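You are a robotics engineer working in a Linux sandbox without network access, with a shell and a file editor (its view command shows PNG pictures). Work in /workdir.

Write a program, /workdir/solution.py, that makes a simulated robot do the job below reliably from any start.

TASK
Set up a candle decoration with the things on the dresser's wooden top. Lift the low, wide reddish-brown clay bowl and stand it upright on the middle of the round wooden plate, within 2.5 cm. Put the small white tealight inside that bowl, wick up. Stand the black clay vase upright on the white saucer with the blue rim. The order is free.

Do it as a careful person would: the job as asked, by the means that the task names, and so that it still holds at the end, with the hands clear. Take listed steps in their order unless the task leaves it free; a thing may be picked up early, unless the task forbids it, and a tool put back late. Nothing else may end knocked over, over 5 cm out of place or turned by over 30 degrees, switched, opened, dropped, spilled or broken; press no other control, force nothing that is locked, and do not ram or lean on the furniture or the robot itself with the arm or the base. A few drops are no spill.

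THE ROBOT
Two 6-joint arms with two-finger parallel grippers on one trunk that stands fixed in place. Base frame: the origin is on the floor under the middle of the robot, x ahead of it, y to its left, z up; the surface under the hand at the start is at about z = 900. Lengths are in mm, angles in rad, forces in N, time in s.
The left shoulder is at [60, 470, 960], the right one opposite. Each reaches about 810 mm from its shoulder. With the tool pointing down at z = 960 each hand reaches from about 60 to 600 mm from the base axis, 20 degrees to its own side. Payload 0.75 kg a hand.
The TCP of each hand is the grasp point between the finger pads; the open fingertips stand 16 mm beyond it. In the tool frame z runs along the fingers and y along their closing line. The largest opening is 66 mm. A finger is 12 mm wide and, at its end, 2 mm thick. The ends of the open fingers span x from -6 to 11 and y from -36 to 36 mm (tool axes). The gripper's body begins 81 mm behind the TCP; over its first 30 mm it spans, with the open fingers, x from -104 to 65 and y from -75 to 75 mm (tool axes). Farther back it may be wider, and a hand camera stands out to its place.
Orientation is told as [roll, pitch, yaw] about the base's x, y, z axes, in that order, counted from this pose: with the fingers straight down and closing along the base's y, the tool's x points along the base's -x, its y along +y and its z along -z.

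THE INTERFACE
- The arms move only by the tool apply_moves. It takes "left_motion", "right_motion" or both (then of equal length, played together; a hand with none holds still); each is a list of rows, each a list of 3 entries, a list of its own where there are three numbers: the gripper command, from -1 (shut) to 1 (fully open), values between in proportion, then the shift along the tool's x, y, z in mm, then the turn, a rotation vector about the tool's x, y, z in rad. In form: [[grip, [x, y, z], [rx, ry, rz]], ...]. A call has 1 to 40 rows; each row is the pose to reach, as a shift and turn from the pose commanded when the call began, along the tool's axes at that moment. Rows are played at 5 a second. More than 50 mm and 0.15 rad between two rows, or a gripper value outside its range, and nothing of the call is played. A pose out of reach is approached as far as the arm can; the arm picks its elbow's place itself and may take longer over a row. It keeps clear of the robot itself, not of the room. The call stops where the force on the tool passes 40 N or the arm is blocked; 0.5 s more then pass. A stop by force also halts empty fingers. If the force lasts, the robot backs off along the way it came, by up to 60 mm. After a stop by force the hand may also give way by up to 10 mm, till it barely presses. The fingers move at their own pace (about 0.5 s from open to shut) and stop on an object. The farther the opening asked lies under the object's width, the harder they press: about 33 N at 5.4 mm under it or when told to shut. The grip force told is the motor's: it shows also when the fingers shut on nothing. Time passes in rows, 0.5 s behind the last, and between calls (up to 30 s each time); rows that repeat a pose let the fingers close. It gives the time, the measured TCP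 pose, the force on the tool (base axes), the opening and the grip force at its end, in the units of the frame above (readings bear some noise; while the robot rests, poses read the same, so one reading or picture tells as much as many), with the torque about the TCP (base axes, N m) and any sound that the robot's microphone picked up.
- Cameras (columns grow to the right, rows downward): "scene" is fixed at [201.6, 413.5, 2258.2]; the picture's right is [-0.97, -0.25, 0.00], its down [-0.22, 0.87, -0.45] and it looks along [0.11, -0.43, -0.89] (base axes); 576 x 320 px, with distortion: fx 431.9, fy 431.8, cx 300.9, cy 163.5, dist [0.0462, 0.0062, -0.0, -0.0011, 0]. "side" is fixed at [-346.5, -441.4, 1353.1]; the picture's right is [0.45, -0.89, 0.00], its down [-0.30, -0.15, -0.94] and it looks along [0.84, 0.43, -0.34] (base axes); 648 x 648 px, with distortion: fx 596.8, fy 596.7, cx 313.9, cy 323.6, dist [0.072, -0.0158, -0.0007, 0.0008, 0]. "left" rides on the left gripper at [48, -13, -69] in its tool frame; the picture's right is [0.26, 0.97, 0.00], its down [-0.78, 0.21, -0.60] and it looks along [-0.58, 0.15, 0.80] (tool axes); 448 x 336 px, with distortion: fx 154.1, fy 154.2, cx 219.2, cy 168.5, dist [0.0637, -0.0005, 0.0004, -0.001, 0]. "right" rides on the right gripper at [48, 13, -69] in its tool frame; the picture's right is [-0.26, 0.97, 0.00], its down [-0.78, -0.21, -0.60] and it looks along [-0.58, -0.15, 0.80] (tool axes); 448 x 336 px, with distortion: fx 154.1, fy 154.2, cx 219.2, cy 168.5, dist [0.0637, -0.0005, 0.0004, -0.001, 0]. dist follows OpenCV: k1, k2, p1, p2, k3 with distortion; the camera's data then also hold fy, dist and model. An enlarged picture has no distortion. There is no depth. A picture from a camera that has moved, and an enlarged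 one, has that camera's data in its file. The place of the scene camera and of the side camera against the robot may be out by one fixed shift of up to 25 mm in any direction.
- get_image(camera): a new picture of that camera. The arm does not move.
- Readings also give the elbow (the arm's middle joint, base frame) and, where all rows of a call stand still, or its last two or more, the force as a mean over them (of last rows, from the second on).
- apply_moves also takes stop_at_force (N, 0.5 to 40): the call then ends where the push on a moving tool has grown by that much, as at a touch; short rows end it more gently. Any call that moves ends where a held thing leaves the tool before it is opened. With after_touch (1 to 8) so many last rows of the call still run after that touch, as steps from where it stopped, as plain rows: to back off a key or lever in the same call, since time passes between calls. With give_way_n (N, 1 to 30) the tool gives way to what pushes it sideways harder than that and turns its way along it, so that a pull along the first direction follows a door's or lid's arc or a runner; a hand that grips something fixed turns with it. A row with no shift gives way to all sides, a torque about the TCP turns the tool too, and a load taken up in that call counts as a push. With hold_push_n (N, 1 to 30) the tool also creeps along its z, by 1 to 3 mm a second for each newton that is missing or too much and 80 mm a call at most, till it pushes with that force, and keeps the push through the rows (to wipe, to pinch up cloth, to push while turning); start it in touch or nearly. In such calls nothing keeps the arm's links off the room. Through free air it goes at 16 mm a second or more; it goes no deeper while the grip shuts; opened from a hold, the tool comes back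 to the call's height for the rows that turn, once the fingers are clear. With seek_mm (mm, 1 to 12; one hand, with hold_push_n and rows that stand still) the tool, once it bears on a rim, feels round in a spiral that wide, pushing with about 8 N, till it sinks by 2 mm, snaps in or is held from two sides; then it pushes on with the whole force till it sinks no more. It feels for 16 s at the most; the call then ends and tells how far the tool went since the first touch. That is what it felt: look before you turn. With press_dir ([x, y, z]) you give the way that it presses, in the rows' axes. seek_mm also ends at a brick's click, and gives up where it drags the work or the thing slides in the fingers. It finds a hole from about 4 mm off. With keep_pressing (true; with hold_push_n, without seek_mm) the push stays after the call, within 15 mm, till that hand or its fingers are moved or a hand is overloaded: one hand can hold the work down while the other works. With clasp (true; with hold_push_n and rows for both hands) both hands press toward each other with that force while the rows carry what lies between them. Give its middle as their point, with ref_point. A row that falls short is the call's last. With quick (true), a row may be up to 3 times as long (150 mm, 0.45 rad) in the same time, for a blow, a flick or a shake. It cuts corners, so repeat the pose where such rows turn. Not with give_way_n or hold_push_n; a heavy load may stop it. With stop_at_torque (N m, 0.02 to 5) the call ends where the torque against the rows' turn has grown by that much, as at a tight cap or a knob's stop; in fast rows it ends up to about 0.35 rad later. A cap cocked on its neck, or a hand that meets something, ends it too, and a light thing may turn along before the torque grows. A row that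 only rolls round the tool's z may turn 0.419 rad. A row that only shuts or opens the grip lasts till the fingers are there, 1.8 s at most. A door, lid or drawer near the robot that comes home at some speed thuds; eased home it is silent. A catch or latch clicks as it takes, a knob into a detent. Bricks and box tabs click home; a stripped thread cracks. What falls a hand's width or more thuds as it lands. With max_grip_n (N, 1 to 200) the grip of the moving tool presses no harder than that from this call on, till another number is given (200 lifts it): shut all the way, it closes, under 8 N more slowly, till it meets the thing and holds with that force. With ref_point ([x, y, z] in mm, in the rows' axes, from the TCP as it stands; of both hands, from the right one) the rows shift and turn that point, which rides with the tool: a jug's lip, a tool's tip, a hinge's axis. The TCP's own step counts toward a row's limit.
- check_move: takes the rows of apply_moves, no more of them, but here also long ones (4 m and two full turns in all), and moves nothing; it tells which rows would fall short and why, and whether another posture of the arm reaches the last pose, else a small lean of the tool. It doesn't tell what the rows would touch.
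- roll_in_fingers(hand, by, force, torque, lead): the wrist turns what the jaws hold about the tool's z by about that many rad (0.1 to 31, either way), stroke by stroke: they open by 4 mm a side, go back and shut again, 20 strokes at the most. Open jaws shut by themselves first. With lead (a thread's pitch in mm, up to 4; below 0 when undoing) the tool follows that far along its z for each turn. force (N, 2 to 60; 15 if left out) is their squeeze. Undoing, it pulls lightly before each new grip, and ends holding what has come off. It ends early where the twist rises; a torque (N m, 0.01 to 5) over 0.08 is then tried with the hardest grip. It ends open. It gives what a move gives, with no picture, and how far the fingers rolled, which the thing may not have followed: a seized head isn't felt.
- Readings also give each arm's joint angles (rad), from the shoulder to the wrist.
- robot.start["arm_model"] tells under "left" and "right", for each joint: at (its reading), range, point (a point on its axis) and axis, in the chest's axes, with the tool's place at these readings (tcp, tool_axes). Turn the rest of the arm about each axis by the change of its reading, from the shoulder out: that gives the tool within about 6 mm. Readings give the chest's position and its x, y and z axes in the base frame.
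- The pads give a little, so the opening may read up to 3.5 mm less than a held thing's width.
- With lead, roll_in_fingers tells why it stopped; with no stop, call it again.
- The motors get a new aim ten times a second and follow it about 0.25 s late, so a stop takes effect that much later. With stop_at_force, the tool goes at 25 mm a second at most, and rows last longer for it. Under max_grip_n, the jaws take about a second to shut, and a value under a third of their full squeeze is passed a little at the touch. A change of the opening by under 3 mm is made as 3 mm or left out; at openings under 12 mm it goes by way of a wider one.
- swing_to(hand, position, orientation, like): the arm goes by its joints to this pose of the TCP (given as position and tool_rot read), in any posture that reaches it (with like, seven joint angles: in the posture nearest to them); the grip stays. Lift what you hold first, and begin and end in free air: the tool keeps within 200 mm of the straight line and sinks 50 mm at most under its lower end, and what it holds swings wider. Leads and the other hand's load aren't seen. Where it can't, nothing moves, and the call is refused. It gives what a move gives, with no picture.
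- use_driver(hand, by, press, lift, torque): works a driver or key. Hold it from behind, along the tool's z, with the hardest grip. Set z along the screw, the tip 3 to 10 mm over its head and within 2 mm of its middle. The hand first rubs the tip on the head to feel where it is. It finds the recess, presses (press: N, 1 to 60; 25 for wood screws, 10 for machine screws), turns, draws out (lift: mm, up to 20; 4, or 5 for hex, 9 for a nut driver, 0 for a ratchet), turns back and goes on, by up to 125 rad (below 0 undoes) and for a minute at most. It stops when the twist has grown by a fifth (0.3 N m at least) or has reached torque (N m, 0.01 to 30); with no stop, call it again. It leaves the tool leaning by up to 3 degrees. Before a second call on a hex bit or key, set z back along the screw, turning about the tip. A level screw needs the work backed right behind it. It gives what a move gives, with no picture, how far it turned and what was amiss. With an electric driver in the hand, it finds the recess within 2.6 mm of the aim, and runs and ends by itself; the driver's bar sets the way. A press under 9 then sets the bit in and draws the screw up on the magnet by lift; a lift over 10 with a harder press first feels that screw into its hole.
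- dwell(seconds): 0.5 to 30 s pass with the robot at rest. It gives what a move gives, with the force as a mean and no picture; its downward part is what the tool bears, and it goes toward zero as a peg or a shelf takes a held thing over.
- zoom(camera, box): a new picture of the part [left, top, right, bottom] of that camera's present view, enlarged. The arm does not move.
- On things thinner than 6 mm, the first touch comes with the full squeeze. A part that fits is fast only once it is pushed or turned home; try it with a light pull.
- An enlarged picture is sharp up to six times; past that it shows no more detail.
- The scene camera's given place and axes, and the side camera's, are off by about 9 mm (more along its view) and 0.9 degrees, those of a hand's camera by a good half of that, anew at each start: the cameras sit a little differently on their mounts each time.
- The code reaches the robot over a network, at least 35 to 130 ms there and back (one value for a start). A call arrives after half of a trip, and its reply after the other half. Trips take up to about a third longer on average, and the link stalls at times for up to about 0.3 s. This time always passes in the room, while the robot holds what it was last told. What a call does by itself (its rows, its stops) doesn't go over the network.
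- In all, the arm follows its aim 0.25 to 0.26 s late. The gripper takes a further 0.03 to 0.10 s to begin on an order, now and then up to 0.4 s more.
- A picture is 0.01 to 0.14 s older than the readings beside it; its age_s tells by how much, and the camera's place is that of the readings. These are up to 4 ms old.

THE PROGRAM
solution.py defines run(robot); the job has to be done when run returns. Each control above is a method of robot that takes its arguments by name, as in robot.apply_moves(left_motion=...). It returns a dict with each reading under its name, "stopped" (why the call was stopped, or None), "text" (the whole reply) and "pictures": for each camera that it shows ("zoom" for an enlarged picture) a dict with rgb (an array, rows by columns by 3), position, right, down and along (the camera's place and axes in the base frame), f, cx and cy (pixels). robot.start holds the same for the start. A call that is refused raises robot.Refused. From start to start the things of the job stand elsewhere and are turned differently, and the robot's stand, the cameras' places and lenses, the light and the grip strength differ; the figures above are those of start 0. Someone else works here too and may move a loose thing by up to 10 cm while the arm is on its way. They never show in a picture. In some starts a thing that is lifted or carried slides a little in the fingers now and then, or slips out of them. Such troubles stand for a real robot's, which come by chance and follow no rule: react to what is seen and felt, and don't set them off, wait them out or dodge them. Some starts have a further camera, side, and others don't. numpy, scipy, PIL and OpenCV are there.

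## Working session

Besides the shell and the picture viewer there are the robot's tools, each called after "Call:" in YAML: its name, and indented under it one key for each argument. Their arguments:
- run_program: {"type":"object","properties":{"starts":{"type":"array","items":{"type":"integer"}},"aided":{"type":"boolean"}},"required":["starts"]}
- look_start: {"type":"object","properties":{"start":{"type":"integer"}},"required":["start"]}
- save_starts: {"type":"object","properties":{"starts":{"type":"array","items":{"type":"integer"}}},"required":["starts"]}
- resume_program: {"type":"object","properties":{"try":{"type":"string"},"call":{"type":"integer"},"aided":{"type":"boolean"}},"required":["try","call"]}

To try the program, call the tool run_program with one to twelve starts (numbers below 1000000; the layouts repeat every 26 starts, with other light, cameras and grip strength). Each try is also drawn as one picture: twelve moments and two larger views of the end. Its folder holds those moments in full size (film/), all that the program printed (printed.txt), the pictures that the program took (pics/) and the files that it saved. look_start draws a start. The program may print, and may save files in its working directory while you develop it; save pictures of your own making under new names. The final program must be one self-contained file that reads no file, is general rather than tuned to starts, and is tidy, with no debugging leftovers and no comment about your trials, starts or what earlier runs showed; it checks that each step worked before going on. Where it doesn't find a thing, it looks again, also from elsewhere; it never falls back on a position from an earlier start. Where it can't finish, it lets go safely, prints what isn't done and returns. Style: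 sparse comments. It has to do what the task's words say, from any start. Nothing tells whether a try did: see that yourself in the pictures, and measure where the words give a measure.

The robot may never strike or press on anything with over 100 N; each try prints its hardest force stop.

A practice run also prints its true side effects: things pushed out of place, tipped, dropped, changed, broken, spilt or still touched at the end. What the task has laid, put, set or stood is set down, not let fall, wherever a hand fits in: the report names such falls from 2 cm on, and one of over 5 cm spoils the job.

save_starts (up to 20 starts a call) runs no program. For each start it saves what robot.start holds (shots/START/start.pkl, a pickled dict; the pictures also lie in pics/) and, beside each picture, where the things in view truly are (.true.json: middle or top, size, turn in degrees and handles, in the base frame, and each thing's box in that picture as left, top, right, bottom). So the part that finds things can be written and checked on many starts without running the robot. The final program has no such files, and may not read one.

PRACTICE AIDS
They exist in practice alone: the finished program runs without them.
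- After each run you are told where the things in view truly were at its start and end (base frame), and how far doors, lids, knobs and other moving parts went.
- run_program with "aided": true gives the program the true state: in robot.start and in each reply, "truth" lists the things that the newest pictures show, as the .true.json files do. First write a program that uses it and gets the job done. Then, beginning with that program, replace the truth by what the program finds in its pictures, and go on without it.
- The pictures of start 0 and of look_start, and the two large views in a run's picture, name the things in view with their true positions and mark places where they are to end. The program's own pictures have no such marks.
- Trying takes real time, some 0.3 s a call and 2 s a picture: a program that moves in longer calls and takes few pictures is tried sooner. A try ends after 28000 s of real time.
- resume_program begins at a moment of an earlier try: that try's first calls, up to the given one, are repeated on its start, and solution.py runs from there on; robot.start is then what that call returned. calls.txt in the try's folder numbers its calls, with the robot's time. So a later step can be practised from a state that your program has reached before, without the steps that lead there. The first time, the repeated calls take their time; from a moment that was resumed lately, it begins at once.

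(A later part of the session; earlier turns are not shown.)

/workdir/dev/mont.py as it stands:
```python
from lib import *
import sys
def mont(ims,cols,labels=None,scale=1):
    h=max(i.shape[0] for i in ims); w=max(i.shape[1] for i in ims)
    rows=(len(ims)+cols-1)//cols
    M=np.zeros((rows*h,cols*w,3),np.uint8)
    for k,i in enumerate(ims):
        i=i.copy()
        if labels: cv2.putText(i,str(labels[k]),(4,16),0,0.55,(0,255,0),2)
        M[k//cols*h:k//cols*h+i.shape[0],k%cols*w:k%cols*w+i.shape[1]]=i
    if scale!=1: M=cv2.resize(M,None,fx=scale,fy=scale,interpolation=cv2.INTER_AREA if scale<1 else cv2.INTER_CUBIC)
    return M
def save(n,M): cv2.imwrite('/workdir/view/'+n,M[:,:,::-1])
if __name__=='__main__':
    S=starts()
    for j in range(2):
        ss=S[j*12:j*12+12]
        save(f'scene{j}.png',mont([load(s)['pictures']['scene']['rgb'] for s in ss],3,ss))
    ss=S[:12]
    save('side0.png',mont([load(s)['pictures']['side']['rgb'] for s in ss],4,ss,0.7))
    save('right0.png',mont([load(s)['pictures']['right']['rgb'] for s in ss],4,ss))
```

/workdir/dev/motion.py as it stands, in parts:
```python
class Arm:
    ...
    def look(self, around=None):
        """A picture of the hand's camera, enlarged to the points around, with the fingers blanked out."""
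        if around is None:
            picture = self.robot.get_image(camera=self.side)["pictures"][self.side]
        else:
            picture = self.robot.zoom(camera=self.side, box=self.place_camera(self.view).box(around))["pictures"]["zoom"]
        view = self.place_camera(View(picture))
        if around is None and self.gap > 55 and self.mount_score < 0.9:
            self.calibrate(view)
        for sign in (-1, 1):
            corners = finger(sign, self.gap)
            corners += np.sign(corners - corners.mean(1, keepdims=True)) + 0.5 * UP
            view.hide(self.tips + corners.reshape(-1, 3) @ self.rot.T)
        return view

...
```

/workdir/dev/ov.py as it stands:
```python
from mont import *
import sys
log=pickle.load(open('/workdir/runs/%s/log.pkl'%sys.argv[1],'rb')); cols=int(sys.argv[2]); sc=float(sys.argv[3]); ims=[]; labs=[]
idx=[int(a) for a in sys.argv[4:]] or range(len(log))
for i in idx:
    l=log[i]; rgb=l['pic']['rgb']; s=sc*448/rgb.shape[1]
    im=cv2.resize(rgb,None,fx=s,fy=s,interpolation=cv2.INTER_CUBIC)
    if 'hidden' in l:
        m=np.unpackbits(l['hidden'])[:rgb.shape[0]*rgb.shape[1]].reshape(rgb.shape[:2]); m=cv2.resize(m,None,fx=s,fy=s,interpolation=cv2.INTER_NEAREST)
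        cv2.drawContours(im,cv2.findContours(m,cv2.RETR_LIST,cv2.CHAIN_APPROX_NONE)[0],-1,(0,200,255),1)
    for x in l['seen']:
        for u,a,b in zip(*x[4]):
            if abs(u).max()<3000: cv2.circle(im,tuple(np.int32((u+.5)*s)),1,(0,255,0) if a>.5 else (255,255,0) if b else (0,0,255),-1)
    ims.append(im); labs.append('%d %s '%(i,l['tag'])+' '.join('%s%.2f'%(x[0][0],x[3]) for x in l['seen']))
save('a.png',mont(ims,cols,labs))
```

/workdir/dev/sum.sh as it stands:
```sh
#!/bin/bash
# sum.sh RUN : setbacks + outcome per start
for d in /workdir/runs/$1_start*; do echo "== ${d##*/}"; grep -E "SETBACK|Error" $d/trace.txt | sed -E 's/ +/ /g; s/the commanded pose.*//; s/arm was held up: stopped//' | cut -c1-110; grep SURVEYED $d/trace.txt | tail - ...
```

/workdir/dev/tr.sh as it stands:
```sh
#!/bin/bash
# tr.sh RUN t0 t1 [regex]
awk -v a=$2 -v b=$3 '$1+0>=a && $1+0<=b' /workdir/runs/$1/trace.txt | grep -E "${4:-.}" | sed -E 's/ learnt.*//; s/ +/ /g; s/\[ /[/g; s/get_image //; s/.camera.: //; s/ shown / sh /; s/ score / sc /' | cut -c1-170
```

Call:
run_program:
  starts: [15,16,19,22,23,25]
  aided: true

```text
start 15: the program ran to its end; ended at 186 s after 102 calls; force stops 0; side effects: none; picture: runs/019_start15/film.png
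truly, at the start (base frame, mm): clay bowl middle [372.0, 145.0, 934.0], turned 173.0 degrees; wooden plate middle [625.0, 61.0, 908.0], turned 51.0 degrees; tealight middle [412.0, -34.0, 908.0], turned 52.0 degrees; clay bowl top [372.0, 145.0, 905.0], turned 173.0 degrees; black clay vase middle [530.0, -432.0, 993.0], turned -171.0 degrees; saucer middle [421.0, -259.0, 908.0], turned -80.0 degrees; coin middle [420.0, -359.0, 901.0], turned -90.0 degrees; coin middle [440.0, -394.0, 901.0], turned -90.0 degrees; coin middle [420.0, -429.0, 901.0], turned -90.0 degrees; coin middle [440.0, -464.0, 901.0], turned -90.0 degrees; spare mate gourd middle [598.0, -68.0, 1363.0], turned -90.0 degrees; spare mate gourd middle [595.0, 33.0, 1363.0], turned -89.0 degrees; felt polishing block middle [500.0, 361.0, 917.0], turned -90.0 degrees; coffee cup middle [602.0, -340.0, 1345.0], turned -90.0 degrees; dresser top drawer middle [497.0, -10.0, 747.0], slid to 0.0 (shut 0.0, open 310.0)
truly, at the end (base frame, mm): clay bowl middle [627.0, 63.0, 950.0], turned 175.0 degrees; wooden plate middle [625.0, 61.0, 908.0], turned 51.0 degrees; tealight middle [617.0, 64.0, 929.0], turned 71.0 degrees; clay bowl top [627.0, 63.0, 921.0], turned 175.0 degrees; black clay vase middle [418.0, -259.0, 997.0], turned -147.0 degrees; saucer middle [421.0, -259.0, 908.0], turned -80.0 degrees; coin middle [420.0, -429.0, 901.0], turned -90.0 degrees; coin middle [440.0, -464.0, 901.0], turned -90.0 degrees; coin middle [420.0, -359.0, 901.0], turned -90.0 degrees; coin middle [440.0, -394.0, 901.0], turned -90.0 degrees; felt polishing block middle [500.0, 361.0, 917.0], turned -90.0 degrees; radio tuning knob middle [547.0, 499.0, 956.0], turned to 0.0 degrees (shut 0.0, open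 270.0); radio volume knob middle [554.0, 545.0, 956.0], turned to 0.0 degrees (shut 0.0, open 270.0)
truly, parts that move: dresser top drawer slides from 0 (shut) to 310 (open) mm: 0 at the start, 0 to 0 on the way, 0 at the end; radio tuning knob turns from 0 (shut) to 270 (open) degrees: 0 at the start, 0 to 0 on the way, 0 at the end; radio volume knob turns from 0 (shut) to 270 (open) degrees: 0 at the start, 0 to 0 on the way, 0 at the end; dresser third drawer slides from 0 (shut) to 310 (open) mm: 0 at the start, 0 to 0 on the way, 0 at the end; button tin lid turns from 0 (shut) to 100 (open) degrees: -0 at the start, -0 to -0 on the way, -0 at the end; coin tin lid turns from 0 (shut) to 100 (open) degrees: -0 at the start, -0 to -0 on the way, -0 at the end
end 185.8

start 16: the program ran to its end; ended at 301 s after 169 calls; force stops 0; side effects: none; picture: runs/019_start16/film.png
truly, at the start (base frame, mm): clay bowl middle [353.0, 76.0, 934.0], turned -46.0 degrees; wooden plate middle [510.0, -222.0, 908.0], turned -90.0 degrees; tealight middle [355.0, -220.0, 908.0], turned 179.0 degrees; clay bowl top [353.0, 76.0, 905.0], turned -46.0 degrees; black clay vase middle [467.0, -545.0, 993.0], turned -63.0 degrees; saucer middle [370.0, -372.0, 908.0], turned -90.0 degrees; coin middle [370.0, -522.0, 901.0], turned -90.0 degrees; coffee cup middle [553.0, -506.0, 1345.0], turned -91.0 degrees; coffee cup middle [552.0, -390.0, 1345.0], turned -90.0 degrees; coin middle [390.0, -557.0, 901.0], turned -90.0 degrees; radio volume knob middle [504.0, 382.0, 956.0], turned to 0.0 degrees (shut 0.0, open 270.0); coin middle [370.0, -592.0, 901.0], turned -90.0 degrees; button tin lid middle [608.0, -500.0, 1024.0], turned to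 -0.0 degrees (shut 0.0, open 100.0); radio tuning knob middle [497.0, 336.0, 956.0], turned to 0.0 degrees (shut 0.0, open 270.0); radio middle [562.0, 426.0, 996.0], turned -98.0 degrees; wine tumbler middle [556.0, 474.0, 1359.0], turned -72.0 degrees
truly, at the end (base frame, mm): clay bowl middle [512.0, -223.0, 950.0], turned -60.0 degrees; wooden plate middle [510.0, -222.0, 908.0], turned -90.0 degrees; tealight middle [516.0, -221.0, 929.0], turned -151.0 degrees; clay bowl top [512.0, -223.0, 921.0], turned -60.0 degrees; black clay vase middle [366.0, -365.0, 997.0], turned -32.0 degrees; saucer middle [370.0, -372.0, 908.0], turned -90.0 degrees; coin middle [370.0, -522.0, 901.0], turned -90.0 degrees; coin middle [370.0, -592.0, 901.0], turned -90.0 degrees; coin middle [390.0, -557.0, 901.0], turned -90.0 degrees; coin middle [390.0, -627.0, 901.0], turned -90.0 degrees; radio volume knob middle [504.0, 382.0, 956.0], turned to 0.0 degrees (shut 0.0, open 270.0); radio tuning knob middle [497.0, 336.0, 956.0], turned to 0.0 degrees (shut 0.0, open 270.0); radio middle [562.0, 426.0, 996.0], turned -98.0 degrees; coffee cup middle [553.0, -506.0, 1345.0], turned -91.0 degrees; wine tumbler middle [556.0, 474.0, 1359.0], turned -72.0 degrees; coffee cup middle [552.0, -390.0, 1345.0], turned -90.0 degrees
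truly, parts that move: radio volume knob turns from 0 (shut) to 270 (open) degrees: 0 at the start, 0 to 0 on the way, 0 at the end; button tin lid turns from 0 (shut) to 100 (open) degrees: -0 at the start, -0 to -0 on the way, -0 at the end; radio tuning knob turns from 0 (shut) to 270 (open) degrees: 0 at the start, 0 to 0 on the way, 0 at the end; coin tin lid turns from 0 (shut) to 100 (open) degrees: -0 at the start, -0 to -0 on the way, -0 at the end; dresser top drawer slides from 0 (shut) to 310 (open) mm: 0 at the start, 0 to 0 on the way, 0 at the end; dresser third drawer slides from 0 (shut) to 310 (open) mm: 0 at the start, 0 to 0 on the way, 0 at the end; sweet tin lid turns from 0 (shut) to 100 (open) degrees: -0 at the start, -0 to -0 on the way, -0 at the end
the tealight is not in the fingers
end 297.8

start 19: the program ran to its end; ended at 215 s after 111 calls; force stops 0; side effects: none; picture: runs/019_start19/film.png
truly, at the start (base frame, mm): clay bowl middle [423.0, 55.0, 934.0], turned 85.0 degrees; wooden plate middle [588.0, -195.0, 908.0], turned 5.0 degrees; tealight middle [297.0, -7.0, 908.0], turned 134.0 degrees; clay bowl top [423.0, 55.0, 905.0], turned 85.0 degrees; black clay vase middle [472.0, -468.0, 993.0], turned 135.0 degrees; saucer middle [359.0, -193.0, 908.0], turned -85.0 degrees; radio volume knob middle [504.0, 454.0, 956.0], turned to 0.0 degrees (shut 0.0, open 270.0); radio tuning knob middle [497.0, 408.0, 956.0], turned to 0.0 degrees (shut 0.0, open 270.0); radio middle [562.0, 498.0, 996.0], turned -98.0 degrees; wine tumbler middle [556.0, 474.0, 1359.0], turned -72.0 degrees; coin middle [370.0, -450.0, 901.0], turned -90.0 degrees; felt polishing block middle [450.0, 270.0, 917.0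], turned -90.0 degrees; coin middle [390.0, -485.0, 901.0], turned -90.0 degrees; coin middle [370.0, -520.0, 901.0], turned -90.0 degrees; coffee cup middle [552.0, -390.0, 1345.0], turned -90.0 degrees; wine tumbler middle [558.0, 661.0, 1359.0], turned -89.0 degrees
truly, at the end (base frame, mm): clay bowl middle [587.0, -198.0, 950.0], turned 57.0 degrees; wooden plate middle [588.0, -195.0, 908.0], turned 5.0 degrees; tealight middle [588.0, -202.0, 929.0], turned 126.0 degrees; clay bowl top [587.0, -198.0, 921.0], turned 57.0 degrees; black clay vase middle [358.0, -197.0, 997.0], turned 167.0 degrees; saucer middle [359.0, -193.0, 908.0], turned -85.0 degrees; coin middle [370.0, -450.0, 901.0], turned -90.0 degrees; coin middle [370.0, -520.0, 901.0], turned -90.0 degrees; coin middle [390.0, -485.0, 901.0], turned -90.0 degrees; coin middle [390.0, -555.0, 901.0], turned -90.0 degrees; radio tuning knob middle [497.0, 408.0, 956.0], turned to 0.0 degrees (shut 0.0, open 270.0); radio volume knob middle [504.0, 454.0, 956.0], turned to 0.0 degrees (shut 0.0, open 270.0); felt polishing block middle [450.0, 270.0, 917.0], turned -90.0 degrees; radio middle [562.0, 498.0, 996.0], turned -98.0 degrees; coffee cup middle [553.0, -506.0, 1345.0], turned -91.0 degrees; wine tumbler middle [556.0, 474.0, 1359.0], turned -72.0 degrees
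truly, parts that move: radio volume knob turns from 0 (shut) to 270 (open) degrees: 0 at the start, 0 to 0 on the way, 0 at the end; radio tuning knob turns from 0 (shut) to 270 (open) degrees: 0 at the start, 0 to 0 on the way, 0 at the end; button tin lid turns from 0 (shut) to 100 (open) degrees: -0 at the start, -0 to -0 on the way, -0 at the end; dresser top drawer slides from 0 (shut) to 310 (open) mm: 0 at the start, 0 to 0 on the way, 0 at the end; dresser third drawer slides from 0 (shut) to 310 (open) mm: 0 at the start, 0 to 0 on the way, 0 at the end; coin tin lid turns from 0 (shut) to 100 (open) degrees: -0 at the start, -0 to -0 on the way, -0 at the end
the tealight is not in the fingers
end 214.8

start 22: the program ran to its end; ended at 175 s after 93 calls; force stops 0; side effects: none; picture: runs/019_start22/film.png
truly, at the start (base frame, mm): clay bowl middle [477.0, 169.0, 934.0], turned 38.0 degrees; wooden plate middle [557.0, -50.0, 908.0], turned -90.0 degrees; tealight middle [352.0, 83.0, 908.0], turned 88.0 degrees; clay bowl top [477.0, 169.0, 905.0], turned 38.0 degrees; black clay vase middle [547.0, -310.0, 993.0], turned -90.0 degrees; saucer middle [404.0, -259.0, 908.0], turned 0.0 degrees; coin middle [417.0, -350.0, 901.0], turned -90.0 degrees; coin middle [437.0, -385.0, 901.0], turned -90.0 degrees; spare mate gourd middle [548.0, -118.0, 1363.0], turned -90.0 degrees; coin middle [417.0, -420.0, 901.0], turned -90.0 degrees; spare mate gourd middle [545.0, -17.0, 1363.0], turned -89.0 degrees; coin middle [437.0, -455.0, 901.0], turned -90.0 degrees; clay jug middle [564.0, 105.0, 1394.0], turned -90.0 degrees; dresser top drawer middle [447.0, -60.0, 747.0], slid to 0.0 (shut 0.0, open 310.0); felt polishing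 block middle [497.0, 370.0, 917.0], turned -90.0 degrees
truly, at the end (base frame, mm): clay bowl middle [549.0, -47.0, 950.0], turned 38.0 degrees; wooden plate middle [557.0, -50.0, 908.0], turned -90.0 degrees; tealight middle [551.0, -37.0, 929.0], turned 109.0 degrees; clay bowl top [549.0, -47.0, 921.0], turned 38.0 degrees; black clay vase middle [399.0, -258.0, 997.0], turned -85.0 degrees; saucer middle [404.0, -259.0, 908.0], turned 0.0 degrees; coin middle [417.0, -420.0, 901.0], turned -90.0 degrees; coin middle [437.0, -455.0, 901.0], turned -90.0 degrees; coin middle [417.0, -350.0, 901.0], turned -90.0 degrees; coin middle [437.0, -385.0, 901.0], turned -90.0 degrees; felt polishing block middle [497.0, 370.0, 917.0], turned -90.0 degrees; radio tuning knob middle [544.0, 508.0, 956.0], turned to 0.0 degrees (shut 0.0, open 270.0); radio volume knob middle [551.0, 554.0, 956.0], turned to 0.0 degrees (shut 0.0, open 270.0); button tin lid middle [608.0, -500.0, 1024.0], turned to -0.0 degrees (shut 0.0, open 100.0)
truly, parts that move: dresser top drawer slides from 0 (shut) to 310 (open) mm: 0 at the start, 0 to 0 on the way, 0 at the end; radio tuning knob turns from 0 (shut) to 270 (open) degrees: 0 at the start, 0 to 0 on the way, 0 at the end; radio volume knob turns from 0 (shut) to 270 (open) degrees: 0 at the start, 0 to 0 on the way, 0 at the end; button tin lid turns from 0 (shut) to 100 (open) degrees: -0 at the start, -0 to -0 on the way, -0 at the end; dresser third drawer slides from 0 (shut) to 310 (open) mm: 0 at the start, 0 to 0 on the way, 0 at the end; coin tin lid turns from 0 (shut) to 100 (open) degrees: -0 at the start, -0 to -0 on the way, -0 at the end
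end 175.0

start 23: the program ran to its end; ended at 409 s after 210 calls; force stops 0; side effects: none; picture: runs/019_start23/film.png
truly, at the start (base frame, mm): clay bowl middle [421.0, 141.0, 934.0], turned -100.0 degrees; wooden plate middle [574.0, -110.0, 908.0], turned -73.0 degrees; tealight middle [300.0, -70.0, 908.0], turned 4.0 degrees; clay bowl top [421.0, 141.0, 905.0], turned -100.0 degrees; black clay vase middle [485.0, -376.0, 993.0], turned 40.0 degrees; saucer middle [315.0, -195.0, 908.0], turned -179.0 degrees; coin middle [370.0, -356.0, 901.0], turned -90.0 degrees; coin middle [390.0, -391.0, 901.0], turned -90.0 degrees; coin middle [370.0, -426.0, 901.0], turned -90.0 degrees; coin middle [390.0, -461.0, 901.0], turned -90.0 degrees; spare mate gourd middle [545.0, 33.0, 1363.0], turned -89.0 degrees; spare mate gourd middle [548.0, -68.0, 1363.0], turned -90.0 degrees; felt polishing block middle [450.0, 364.0, 917.0], turned -90.0 degrees; clay jug middle [564.0, 155.0, 1394.0], turned -90.0 degrees; button tin lid middle [608.0, -450.0, 1024.0], turned to -0.0 degrees (shut 0.0, open 100.0); dresser top drawer middle [447.0, -10.0, 747.0], slid to 0.0 (shut 0.0, open 310.0)
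truly, at the end (base frame, mm): clay bowl middle [577.0, -112.0, 950.0], turned -115.0 degrees; wooden plate middle [574.0, -110.0, 908.0], turned -73.0 degrees; tealight middle [572.0, -116.0, 929.0], turned 15.0 degrees; clay bowl top [577.0, -112.0, 921.0], turned -115.0 degrees; black clay vase middle [310.0, -188.0, 997.0], turned 78.0 degrees; saucer middle [315.0, -195.0, 908.0], turned -179.0 degrees; coin middle [370.0, -426.0, 901.0], turned -90.0 degrees; coin middle [390.0, -461.0, 901.0], turned -90.0 degrees; coin middle [370.0, -356.0, 901.0], turned -90.0 degrees; coin middle [390.0, -391.0, 901.0], turned -90.0 degrees; felt polishing block middle [450.0, 364.0, 917.0], turned -90.0 degrees; button tin lid middle [608.0, -450.0, 1024.0], turned to -0.0 degrees (shut 0.0, open 100.0); coin tin lid middle [608.0, -590.0, 1024.0], turned to -0.0 degrees (shut 0.0, open 100.0)
truly, parts that move: button tin lid turns from 0 (shut) to 100 (open) degrees: -0 at the start, -0 to -0 on the way, -0 at the end; dresser top drawer slides from 0 (shut) to 310 (open) mm: 0 at the start, 0 to 0 on the way, 0 at the end; radio tuning knob turns from 0 (shut) to 270 (open) degrees: 0 at the start, 0 to 0 on the way, 0 at the end; radio volume knob turns from 0 (shut) to 270 (open) degrees: 0 at the start, 0 to 0 on the way, 0 at the end; coin tin lid turns from 0 (shut) to 100 (open) degrees: -0 at the start, -0 to -0 on the way, -0 at the end; dresser third drawer slides from 0 (shut) to 310 (open) mm: 0 at the start, 0 to 0 on the way, 0 at the end; sweet tin lid turns from 0 (shut) to 100 (open) degrees: -0 at the start, -0 to -0 on the way, -0 at the end
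the bowl is not where it was
the bowl is not where it was
the bowl is not where it was
Not done: the bowl is not on the plate.
end 406.2

start 25: the program ran to its end; ended at 284 s after 152 calls; force stops 0; side effects: none; picture: runs/019_start25/film.png
truly, at the start (base frame, mm): clay bowl middle [456.0, 145.0, 934.0], turned 151.0 degrees; wooden plate middle [563.0, -50.0, 908.0], turned -90.0 degrees; tealight middle [318.0, -34.0, 908.0], turned 170.0 degrees; clay bowl top [456.0, 145.0, 905.0], turned 151.0 degrees; black clay vase middle [553.0, -310.0, 993.0], turned -90.0 degrees; saucer middle [423.0, -200.0, 908.0], turned -90.0 degrees; coin middle [423.0, -350.0, 901.0], turned -90.0 degrees; radio volume knob middle [557.0, 554.0, 956.0], turned to 0.0 degrees (shut 0.0, open 270.0); spare mate gourd middle [548.0, -118.0, 1363.0], turned -90.0 degrees; coin middle [443.0, -385.0, 901.0], turned -90.0 degrees; radio tuning knob middle [550.0, 508.0, 956.0], turned to 0.0 degrees (shut 0.0, open 270.0); coin middle [423.0, -420.0, 901.0], turned -90.0 degrees; spare mate gourd middle [545.0, -17.0, 1363.0], turned -89.0 degrees; radio middle [615.0, 598.0, 996.0], turned -98.0 degrees; coin middle [443.0, -455.0, 901.0], turned -90.0 degrees; felt polishing block middle [503.0, 370.0, 917.0], turned -90.0 degrees
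truly, at the end (base frame, mm): clay bowl middle [564.0, -54.0, 950.0], turned -174.0 degrees; wooden plate middle [563.0, -50.0, 908.0], turned -90.0 degrees; tealight middle [559.0, -49.0, 929.0], turned -150.0 degrees; clay bowl top [564.0, -54.0, 921.0], turned -174.0 degrees; black clay vase middle [420.0, -194.0, 997.0], turned -70.0 degrees; saucer middle [423.0, -200.0, 908.0], turned -90.0 degrees; coin middle [423.0, -420.0, 901.0], turned -90.0 degrees; coin middle [443.0, -455.0, 901.0], turned -90.0 degrees; coin middle [423.0, -350.0, 901.0], turned -90.0 degrees; coin middle [443.0, -385.0, 901.0], turned -90.0 degrees; felt polishing block middle [503.0, 370.0, 917.0], turned -90.0 degrees; radio tuning knob middle [550.0, 508.0, 956.0], turned to 0.0 degrees (shut 0.0, open 270.0); radio volume knob middle [557.0, 554.0, 956.0], turned to 0.0 degrees (shut 0.0, open 270.0); button tin lid middle [608.0, -500.0, 1024.0], turned to -0.0 degrees (shut 0.0, open 100.0)
truly, parts that move: radio volume knob turns from 0 (shut) to 270 (open) degrees: 0 at the start, 0 to 0 on the way, 0 at the end; radio tuning knob turns from 0 (shut) to 270 (open) degrees: 0 at the start, 0 to 0 on the way, 0 at the end; dresser top drawer slides from 0 (shut) to 310 (open) mm: 0 at the start, 0 to 0 on the way, 0 at the end; button tin lid turns from 0 (shut) to 100 (open) degrees: -0 at the start, -0 to -0 on the way, -0 at the end; dresser third drawer slides from 0 (shut) to 310 (open) mm: 0 at the start, 0 to 0 on the way, 0 at the end; coin tin lid turns from 0 (shut) to 100 (open) degrees: -0 at the start, -0 to -0 on the way, -0 at the end
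the left arm was held up: stopped in row 19 (left hand): the held thing left the tool; the commanded pose is now the measured one
the bowl doesn't stand on the middle of the plate
end 284.1
```

```bash
cd /workdir; dev/sum.sh 019; awk '/## stand .* bowl/{f=1} f' runs/019_start23/trace.txt | grep -E 'seen|pic|##|true bowl|SETB|SURV' | sed -E 's/ +/ /g; s/\[ /[/g; s/get_image //; s/.camera.: //; s/ shown / sh /; s/ score / sc /' | cut -c1-150 | head -120
```

```text
== 019_start15
 185.8 SURVEYED ['bowl', 'tealight', 'vase'] {'pla
== 019_start16
 93.5 SETBACK the tealight is not in the fingers
 297.8 SURVEYED ['bowl', 'tealight', 'vase'] {'sau
== 019_start19
 31.6 SETBACK the tealight is not in the fingers
 214.8 SURVEYED ['bowl', 'tealight', 'vase'] {'pla
== 019_start22
 175.0 SURVEYED ['bowl', 'tealight', 'vase'] {'pla
== 019_start23
 201.6 SETBACK the bowl is not where it was
 366.5 SETBACK the bowl is not where it was
 392.6 SETBACK the bowl is not where it was
 406.2 SURVEYED ['tealight', 'vase'] {'plate': [57
== 019_start25
 77.7 SETBACK the left  in row 19 (left hand): the held thing left the tool; 
 140.3 SETBACK the bowl doesn't stand on the middle of the plate
 284.1 SURVEYED ['bowl', 'tealight', 'vase'] {'pla
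 62.2 ## stand right bowl
 62.2 ## take right bowl [578.1 -110.9 900. ]
 80.0 pic 9 {'right'}
 80.0 seen bowl [420.7 139. 897.5] lean [-1.8 0.4] sh 0.98 fit 0.91 sc 0.86 err [-0.3 -2. -2.5]
 84.5 pic 10 {'right'}
 84.5 seen bowl [421.9 141.4 899.4] lean [0. 0.3] sh 0.79 fit 0.87 sc 0.77 err [0.9 0.4 -0.6]
 90.3 true bowl [415.0, 145.0, 941.0] 11 [894.0, 987.0]
 93.0 true bowl [415.0, 144.0, 981.0] 15 [931.0, 1030.0]
 100.0 true bowl [565.0, -112.0, 976.0] 11 [929.0, 1022.0]
 106.7 pic 11 zoom {'left', 'box': [104, 5, 313, 162]}
 106.7 seen bowl [573.4 -111.4 935.2] lean [10.5 -9.4] sh 1.00 fit 0.75 sc 0.75 err [9.4 1.6 4.2]
 106.7 seen plate [580.4 -110.6 890.2] lean [2.8 -2.1] sh 0.78 fit 0.99 sc 0.89 err [6.4 -0.6 -9.8]
 108.1 true bowl [570.0, -115.0, 979.0] 11 [932.0, 1025.0]
 108.1 pic 12 zoom {'left', 'box': [103, 1, 318, 163]}
 108.1 seen bowl [573.4 -120.7 945.6] lean [7.6 -7.9] sh 1.00 fit 0.77 sc 0.77 err [3.4 -5.7 13.6]
 108.1 seen plate [572. -120.2 898.8] lean [0.1 0. ] sh 0.79 fit 0.99 sc 0.89 err [-2. -10.2 -1.2]
 108.1 ## set_down right 24.368489626842848 12
 110.0 true bowl [570.0, -114.0, 967.0] 11 [921.0, 1014.0]
 110.8 true bowl [571.0, -114.0, 964.0] 11 [918.0, 1010.0]
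 111.6 true bowl [571.0, -114.0, 958.0] 10 [912.0, 1003.0]
 112.4 true bowl [571.0, -114.0, 955.0] 10 [910.0, 1000.0]
 115.5 true bowl [576.0, -113.0, 950.0] 0 [916.0, 983.0]
 117.7 pic 13 zoom {'left', 'box': [112, 0, 309, 148]}
 117.7 seen bowl [572. -119.7 914.6] lean [1.1 0.3] sh 1.00 fit 0.88 sc 0.88 err [-4. -6.7 -1.4]
 117.7 seen plate [571.1 -118.8 897.9] lean [0.2 0.1] sh 0.75 fit 1.00 sc 0.88 err [-2.9 -8.8 -2.1]
 117.7 ## stand right vase
 117.7 ## take right vase [316.3 -190.5 900. ]
 134.6 pic 14 {'right'}
 134.6 seen vase [480.6 -370.7 896.3] lean [1. 0.2] sh 0.80 fit 0.70 sc 0.63 err [-4.4 5.3 -3.7]
 137.5 pic 15 {'right'}
 137.5 seen vase [481.4 -374.6 901.6] lean [0.1 1.1] sh 0.87 fit 0.74 sc 0.70 err [-3.6 1.4 1.6]
 139.2 pic 16 {'right'}
 139.2 seen vase [487.5 -374.9 899.7] lean [0.4 -1.2] sh 0.77 fit 0.73 sc 0.57 err [2.5 1.1 -0.3]
 157.4 pic 17 zoom {'left', 'box': [90, 0, 358, 202]}
 157.4 seen vase [403.5 -293.5 913.4] lean [-2.2 -3.2] sh 1.00 fit 0.78 sc 0.78 err [5.5 -10.5 -7.6]
 157.4 seen saucer [321. -191.1 890.1] lean [0.1 -3.6] sh 1.00 fit 1.00 sc 1.00 err [6. 3.9 -9.9]
 158.9 pic 18 zoom {'left', 'box': [90, 0, 363, 205]}
 158.9 seen vase [394.4 -295.4 929.3] lean [-2.3 -0.4] sh 1.00 fit 0.80 sc 0.80 err [-4.6 -12.4 -4.7]
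 158.9 seen saucer [307.1 -190.3 899.7] lean [0.2 0.1] sh 1.00 fit 1.00 sc 1.00 err [-7.9 4.7 -0.3]
 160.7 pic 19 zoom {'left', 'box': [90, 0, 363, 205]}
 160.7 seen vase [372.2 -263. 931.1] lean [0.3 -0.7] sh 1.00 fit 0.78 sc 0.78 err [-5.8 -6. -2.9]
 160.7 seen saucer [307.4 -190.5 899.2] lean [0.1 -0.2] sh 1.00 fit 1.00 sc 1.00 err [-7.6 4.5 -0.8]
 162.6 pic 20 zoom {'left', 'box': [91, 0, 363, 204]}
 162.6 seen vase [347.3 -235.9 929.8] lean [1.3 0.3] sh 1.00 fit 0.71 sc 0.71 err [-6.7 -4.9 -1.2]
 162.6 seen saucer [306.1 -189.7 899.7] lean [0.2 0.3] sh 0.87 fit 1.00 sc 0.94 err [-8.9 5.3 -0.3]
 164.7 pic 21 zoom {'left', 'box': [91, 0, 362, 203]}
 164.7 seen vase [325.4 -209.2 927.4] lean [1.4 -0.5] sh 1.00 fit 0.77 sc 0.77 err [-5.6 -4.2 -0.6]
 164.7 seen saucer [307.6 -191.1 898.8] lean [-0.1 -0.2] sh 0.80 fit 1.00 sc 0.91 err [-7.4 3.9 -1.2]
 166.4 pic 22 zoom {'left', 'box': [92, 0, 361, 202]}
 166.4 seen vase [307.6 -192.3 928.6] lean [0.4 -0.3] sh 1.00 fit 0.82 sc 0.82 err [-5.4 -4.3 0.6]
 166.4 seen saucer [306.7 -190.6 899.5] lean [0. 0.3] sh 0.78 fit 1.00 sc 0.90 err [-8.3 4.4 -0.5]
 166.4 ## set_down right 24.82220031066254 12
 176.3 pic 23 zoom {'left', 'box': [100, 0, 353, 190]}
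 176.3 seen vase [306. -188.7 904.7] lean [2.7 0.5] sh 1.00 fit 0.91 sc 0.91 err [-6. 0.3 0.7]
 176.3 seen saucer [307.1 -189.6 899.7] lean [0.2 -0. ] sh 0.73 fit 1.00 sc 0.87 err [-7.9 5.4 -0.3]
 176.3 ## survey
 189.1 pic 24 zoom {'scene', 'box': [0, 0, 576, 320]}
 189.1 seen vase [314.4 -188.4 899. ] lean [-0.1 0.2] sh 1.00 fit 0.73 sc 0.73 err [2.4 0.6 -5. ]
 189.1 seen bowl [579.1 -114.4 897.4] lean [0. -0.1] sh 1.00 fit 0.61 sc 0.49 err [3.1 -1.4 -18.6]
 189.1 seen saucer [316. -189.8 903.2] lean [0. 0.] sh 0.51 fit 0.82 sc 0.60 err [1. 5.2 3.2]
 189.1 seen plate [578.1 -110.9 886.8] lean [0.1 0. ] sh 1.00 fit 0.64 sc 0.64 err [4.1 -0.9 -13.2]
 189.1 seen tealight [693.3 95.4 904.5] lean [-0. -0.] sh 1.00 fit 0.44 sc 0.08 err [123.3 212.4 -16.5]
 189.1 pic 25 zoom {'scene', 'box': [38, 57, 398, 257]}
 189.1 seen vase [314.3 -187.1 901.9] lean [-0.1 0.3] sh 1.00 fit 0.77 sc 0.77 err [2.3 1.9 -2.1]
 189.1 seen bowl [730. -131.9 907. ] lean [0. 0.1] sh 1.00 fit 0.64 sc 0.64 err [154. -18.9 -9. ]
 189.1 seen tealight [745.9 -104.2 912. ] lean [-0.9 0.2] sh 1.00 fit 0.04 sc 0.04 err [175.9 12.8 -9. ]
 189.1 seen saucer [315.3 -191. 895.7] lean [0. 0.] sh 0.69 fit 0.75 sc 0.63 err [0.3 4. -4.3]
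 189.1 seen plate [578.9 -111.1 879.9] lean [0.1 0.1] sh 1.00 fit 0.64 sc 0.64 err [4.9 -1.1 -20.1]
 189.1 seen tealight [726.1 -78.5 904.8] lean [-0. 0.] sh 0.52 fit 0.54 sc 0.13 err [156.1 38.5 -16.2]
 189.1 pic 26 zoom {'scene', 'box': [15, 0, 300, 158]}
 189.1 seen vase [313.9 -187.1 900.4] lean [-0.1 0.4] sh 1.00 fit 0.79 sc 0.79 err [1.9 1.9 -3.6]
 189.1 seen bowl [730. -131.9 904. ] lean [0. 0.] sh 0.00 fit 0.00 sc 0.00 err [154. -18.9 -12. ]
 189.1 seen saucer [315.5 -191.5 892. ] lean [0. 0.1] sh 0.71 fit 0.74 sc 0.64 err [0.5 3.5 -8. ]
 189.1 seen plate [563.8 -122.5 906.2] lean [-0. -0.] sh 0.26 fit 0.75 sc 0.35 err [-10.2 -12.5 6.2]
 189.1 seen tealight [585.4 -663.6 904.6] lean [0. -0.] sh 0.93 fit 0.45 sc 0.44 err [15.4 -546.6 -16.4]
 189.1 pic 27 zoom {'scene', 'box': [129, 153, 429, 320]}
 189.1 seen vase [314.4 -188.4 908. ] lean [0. 0.] sh 0.00 fit 0.00 sc 0.00 err [2.4 0.6 4. ]
 189.1 seen bowl [728.5 -131. 912.3] lean [0. -0.] sh 0.65 fit 0.65 sc 0.42 err [152.5 -18. -3.7]
 189.1 seen saucer [316. -189.8 904. ] lean [0. 0.] sh 0.00 fit 0.00 sc 0.00 err [1. 5.2 4. ]
 189.1 seen plate [579. -111.1 879.7] lean [0.1 0.1] sh 0.87 fit 0.58 sc 0.55 err [5. -1.1 -20.3]
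 189.1 seen tealight [448.8 342.1 904.7] lean [-0. -0.] sh 0.62 fit 0.57 sc 0.37 err [-121.2 459.1 -16.3]
 189.1 SURVEYED ['tealight', 'vase'] {'plate': [578, -111, 900], 'saucer': [316, -190, 900], 'tealight': [424, 143, 905], 'bowl': [730, -132, 900], 'v
 189.1 ## stand right bowl
 189.1 ## take right bowl [578.1 -110.9 900. ]
 201.6 pic 28 {'right'}
 201.6 seen bowl [575. -112. 914.7] lean [0.8 0.8] sh 0.42 fit 0.79 sc 0.41 err [-1. 1. -1.3]
 201.6 SETBACK the bowl is not where it was
 201.6 ## recover
 214.5 ## survey
 214.5 pic 29 zoom {'scene', 'box': [0, 0, 576, 320]}
 214.5 seen vase [314.4 -188.5 898.9] lean [-0.1 0.2] sh 1.00 fit 0.74 sc 0.74 err [2.4 0.5 -5.1]
 214.5 seen bowl [579. -114.5 897.4] lean [0. -0.1] sh 1.00 fit 0.57 sc 0.46 err [3. -1.5 -18.6]
 214.5 seen saucer [316.1 -189.8 903.2] lean [0. 0.] sh 0.51 fit 0.82 sc 0.60 err [1.1 5.2 3.2]
 214.5 seen plate [578.1 -111. 886.6] lean [0.1 0. ] sh 1.00 fit 0.64 sc 0.64 err [4.1 -1. -13.4]
 214.5 seen tealight [693.3 95.4 904.6] lean [-0. -0.] sh 1.00 fit 0.41 sc 0.08 err [123.3 212.4 -16.4]
 214.5 pic 30 zoom {'scene', 'box': [38, 57, 398, 257]}
 214.5 seen vase [314.3 -187.1 901.8] lean [-0.1 0.3] sh 1.00 fit 0.77 sc 0.77 err [2.3 1.9 -2.2]
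 214.5 seen bowl [580.7 -113.6 900.8] lean [0.1 0. ] sh 1.00 fit 0.63 sc 0.47 err [4.7 -0.6 -15.2]
 214.5 seen saucer [315.3 -191. 895.8] lean [0. 0.] sh 0.69 fit 0.75 sc 0.63 err [0.3 4. -4.2]
 214.5 seen plate [578.9 -111.1 879.9] lean [0.1 0.1] sh 1.00 fit 0.64 sc 0.64 err [4.9 -1.1 -20.1]
 214.5 seen tealight [722.3 -77.9 903.6] lean [-0. 0.] sh 1.00 fit 0.45 sc 0.30 err [152.3 39.1 -17.4]
 214.5 pic 31 zoom {'scene', 'box': [15, 0, 300, 158]}
 214.5 seen vase [314. -187.1 900.3] lean [-0.1 0.4] sh 1.00 fit 0.80 sc 0.80 err [2. 1.9 -3.7]
 214.5 seen bowl [555.7 -359.5 903.5] lean [-0. 0.] sh 1.00 fit 0.13 sc 0.10 err [-20.3 -246.5 -12.5]
 214.5 seen saucer [315.5 -191.5 892. ] lean [0. 0.1] sh 0.71 fit 0.74 sc 0.64 err [0.5 3.5 -8. ]
 214.5 seen plate [564. -122.6 906.1] lean [-0. -0.] sh 0.26 fit 0.75 sc 0.35 err [-10. -12.6 6.1]
 214.5 seen tealight [585.4 -663.6 904.6] lean [0. -0.] sh 0.92 fit 0.46 sc 0.44 err [15.4 -546.6 -16.4]
 214.5 pic 32 zoom {'scene', 'box': [129, 153, 429, 320]}
 214.5 seen vase [314.4 -188.5 908. ] lean [0. 0.] sh 0.00 fit 0.00 sc 0.00 err [2.4 0.5 4. ]
 214.5 seen bowl [580.5 -113.4 901.3] lean [0.1 0. ] sh 1.00 fit 0.64 sc 0.46 err [4.5 -0.4 -14.7]
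 214.5 seen saucer [316.1 -189.8 904. ] lean [0. 0.] sh 0.00 fit 0.00 sc 0.00 err [1.1 5.2 4. ]
 214.5 seen plate [579. -111.1 879.6] lean [0.1 0.1] sh 0.87 fit 0.58 sc 0.55 err [5. -1.1 -20.4]
 214.5 seen tealight [448.8 342.1 904.7] lean [-0. -0.] sh 0.62 fit 0.58 sc 0.37 err [-121.2 459.1 -16.3]
 222.6 pic 33 {'left'}
 222.6 seen vase [314.3 -191.1 869.6] lean [1.8 -2.2] sh 0.62 fit 1.00 sc 0.80 err [2.3 -2.1 -34.4]
 222.6 seen bowl [601.8 -139.1 883.2] lean [-0.9 -2.1] sh 0.80 fit 0.62 sc 0.56 err [25.8 -26.1 -32.8]
 222.6 seen saucer [307.9 -167.1 876.3] lean [-0.9 0.5] sh 0.32 fit 1.00 sc 0.54 err [-7.1 27.9 -23.7]
 222.6 seen plate [512.5 -28.8 916.3] lean [1.7 -2.2] sh 1.00 fit 0.35 sc 0.35 err [-61.5 81.2 16.3]
 222.6 seen tealight [555.2 -75. 924.6] lean [-2.6 -1.6] sh 1.00 fit 0.35 sc 0.26 err [-14.8 42. 3.6]
 233.1 pic 34 {'right'}
```

```bash
cd /workdir/dev && python ov.py 019_start23 2 1.6 25 28 33 34; grep -h -o '"name": "[^"]*"' ../shots/23/pics/*true.json | sort | uniq -c | awk '{$1="";print}' | tr '\n' ';' | sed 's/"name"://g'; cd ..; dev/tr.sh 019_start23 222 410 'seen bowl|SETB|##|SURV|pic' | head -60
```

```text
  "black clay vase";  "button tin lid";  "clay bowl";  "clay jug";  "coin";  "dresser top drawer";  "felt polishing block";  "saucer";  "spare mate gourd";  "tealight";  "wooden plate"; 222.6 pic 33 {'left'}
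 222.6 seen bowl [601.8 -139.1 883.2] lean [-0.9 -2.1] sh 0.80 fit 0.62 sc 0.56 err [25.8 -26.1 -32.8]
 233.1 pic 34 {'right'}
 233.1 seen bowl [575.2 -114.9 911.7] lean [-0.2 1.5] sh 1.00 fit 0.70 sc 0.70 err [-0.8 -1.9 -4.3]
 239.6 SURVEYED ['bowl', 'tealight'] {'plate': [578, -111, 900], 'saucer': [316, -190, 900], 'tealight': [424, 143, 905], 'bowl': [575, -115, 916], 'vase': [314, -188, 90
 239.6 ## stand right vase
 239.6 ## take right vase [316.1 -189.8 900. ]
 244.1 pic 35 {'right'}
 246.0 pic 36 {'right'}
 247.8 pic 37 {'right'}
 260.6 pic 38 zoom {'left', 'box': [86, 0, 361, 206]}
 261.9 pic 39 zoom {'left', 'box': [90, 0, 361, 203]}
 261.9 ## set_down right 19.47728383398474 12
 272.6 pic 40 zoom {'left', 'box': [98, 0, 353, 191]}
 272.6 ## survey
 285.2 pic 41 zoom {'scene', 'box': [0, 0, 576, 320]}
 285.2 seen bowl [579. -114.4 897.6] lean [0. -0.1] sh 1.00 fit 0.56 sc 0.46 err [3. -1.4 -18.4]
 285.2 pic 42 zoom {'scene', 'box': [38, 57, 398, 257]}
 285.2 seen bowl [730.1 -131.9 906.7] lean [0. 0.1] sh 1.00 fit 0.64 sc 0.64 err [154.1 -18.9 -9.3]
 285.2 pic 43 zoom {'scene', 'box': [15, 0, 300, 158]}
 285.2 seen bowl [730.1 -131.9 904. ] lean [0. 0.] sh 0.00 fit 0.00 sc 0.00 err [154.1 -18.9 -12. ]
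 285.2 pic 44 zoom {'scene', 'box': [129, 153, 429, 320]}
 285.2 seen bowl [728.6 -131. 912.2] lean [0. -0.] sh 0.65 fit 0.65 sc 0.43 err [152.6 -18. -3.8]
 285.2 SURVEYED ['tealight', 'vase'] {'plate': [578, -111, 900], 'saucer': [316, -190, 900], 'tealight': [424, 143, 905], 'bowl': [730, -132, 900], 'vase': [312, -187, 90
 285.2 ## stand right bowl
 285.2 ## take right bowl [578.1 -111. 900. ]
 297.8 pic 45 {'right'}
 297.8 seen bowl [574.4 -112. 915.2] lean [0.6 1.5] sh 0.43 fit 0.85 sc 0.46 err [-1.6 1. -0.8]
 301.8 pic 46 {'right'}
 301.8 seen bowl [582.8 -111.5 916.4] lean [3. -6.8] sh 0.85 fit 0.94 sc 0.88 err [6.8 1.5 0.4]
 305.0 pic 47 {'right'}
 305.0 seen bowl [567.9 -119. 917.6] lean [-4.2 5.3] sh 0.65 fit 0.93 sc 0.76 err [-8.1 -6. 1.6]
 321.7 pic 48 zoom {'left', 'box': [106, 4, 312, 159]}
 321.7 seen bowl [575.1 -113.1 924.9] lean [2.4 -0.8] sh 1.00 fit 0.83 sc 0.83 err [3.1 -0.1 -7.1]
 323.8 pic 49 zoom {'left', 'box': [104, 0, 318, 161]}
 323.8 seen bowl [572.8 -119. 945.5] lean [-0.8 1.3] sh 1.00 fit 0.84 sc 0.84 err [-5.2 -8. 2.5]
 323.8 ## set_down right 29.49160322196442 12
 333.7 pic 50 zoom {'left', 'box': [112, 0, 309, 148]}
 333.7 seen bowl [574. -118.1 914.9] lean [1.2 0.4] sh 1.00 fit 0.88 sc 0.88 err [-3. -6.1 -1.1]
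 333.7 ## survey
 353.8 pic 51 zoom {'scene', 'box': [0, 0, 576, 320]}
 353.8 seen bowl [730.4 -132.4 905.7] lean [0. 0.] sh 1.00 fit 0.58 sc 0.47 err [153.4 -20.4 -10.3]
 353.8 pic 52 zoom {'scene', 'box': [38, 57, 398, 257]}
 353.8 seen bowl [730.3 -131.8 906.5] lean [0. 0.1] sh 1.00 fit 0.62 sc 0.62 err [153.3 -19.8 -9.5]
 353.8 pic 53 zoom {'scene', 'box': [15, 0, 300, 158]}
 353.8 seen bowl [730.3 -131.8 904. ] lean [0. 0.] sh 0.00 fit 0.00 sc 0.00 err [153.3 -19.8 -12. ]
 353.8 pic 54 zoom {'scene', 'box': [129, 153, 429, 320]}
 353.8 seen bowl [728.5 -130.9 912.3] lean [0. -0.] sh 0.65 fit 0.65 sc 0.44 err [151.5 -18.9 -3.7]
 353.8 SURVEYED ['tealight', 'vase'] {'plate': [578, -111, 900], 'saucer': [316, -190, 900], 'tealight': [424, 143, 905], 'bowl': [730, -132, 900], 'vase': [312, -187, 90
 353.8 ## stand right bowl
 353.8 ## take right bowl [578.1 -111. 900. ]
 366.5 pic 55 {'right'}
 366.5 seen bowl [575.9 -111. 915. ] lean [0.6 2. ] sh 0.42 fit 0.83 sc 0.41 err [-1.1 1. -1. ]
 366.5 SETBACK the bowl is not where it was
 366.5 ## recover
 379.2 ## survey
 379.2 pic 56 zoom {'scene', 'box': [0, 0, 576, 320]}
 379.2 seen bowl [730.7 -132.5 902.3] lean [0.1 0.1] sh 1.00 fit 0.58 sc 0.47 err [153.7 -20.5 -13.7]
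 379.2 pic 57 zoom {'scene', 'box': [38, 57, 398, 257]}
 379.2 seen bowl [582.6 -112.5 901. ] lean [0.1 0. ] sh 1.00 fit 0.63 sc 0.48 err [5.6 -0.5 -15. ]
```

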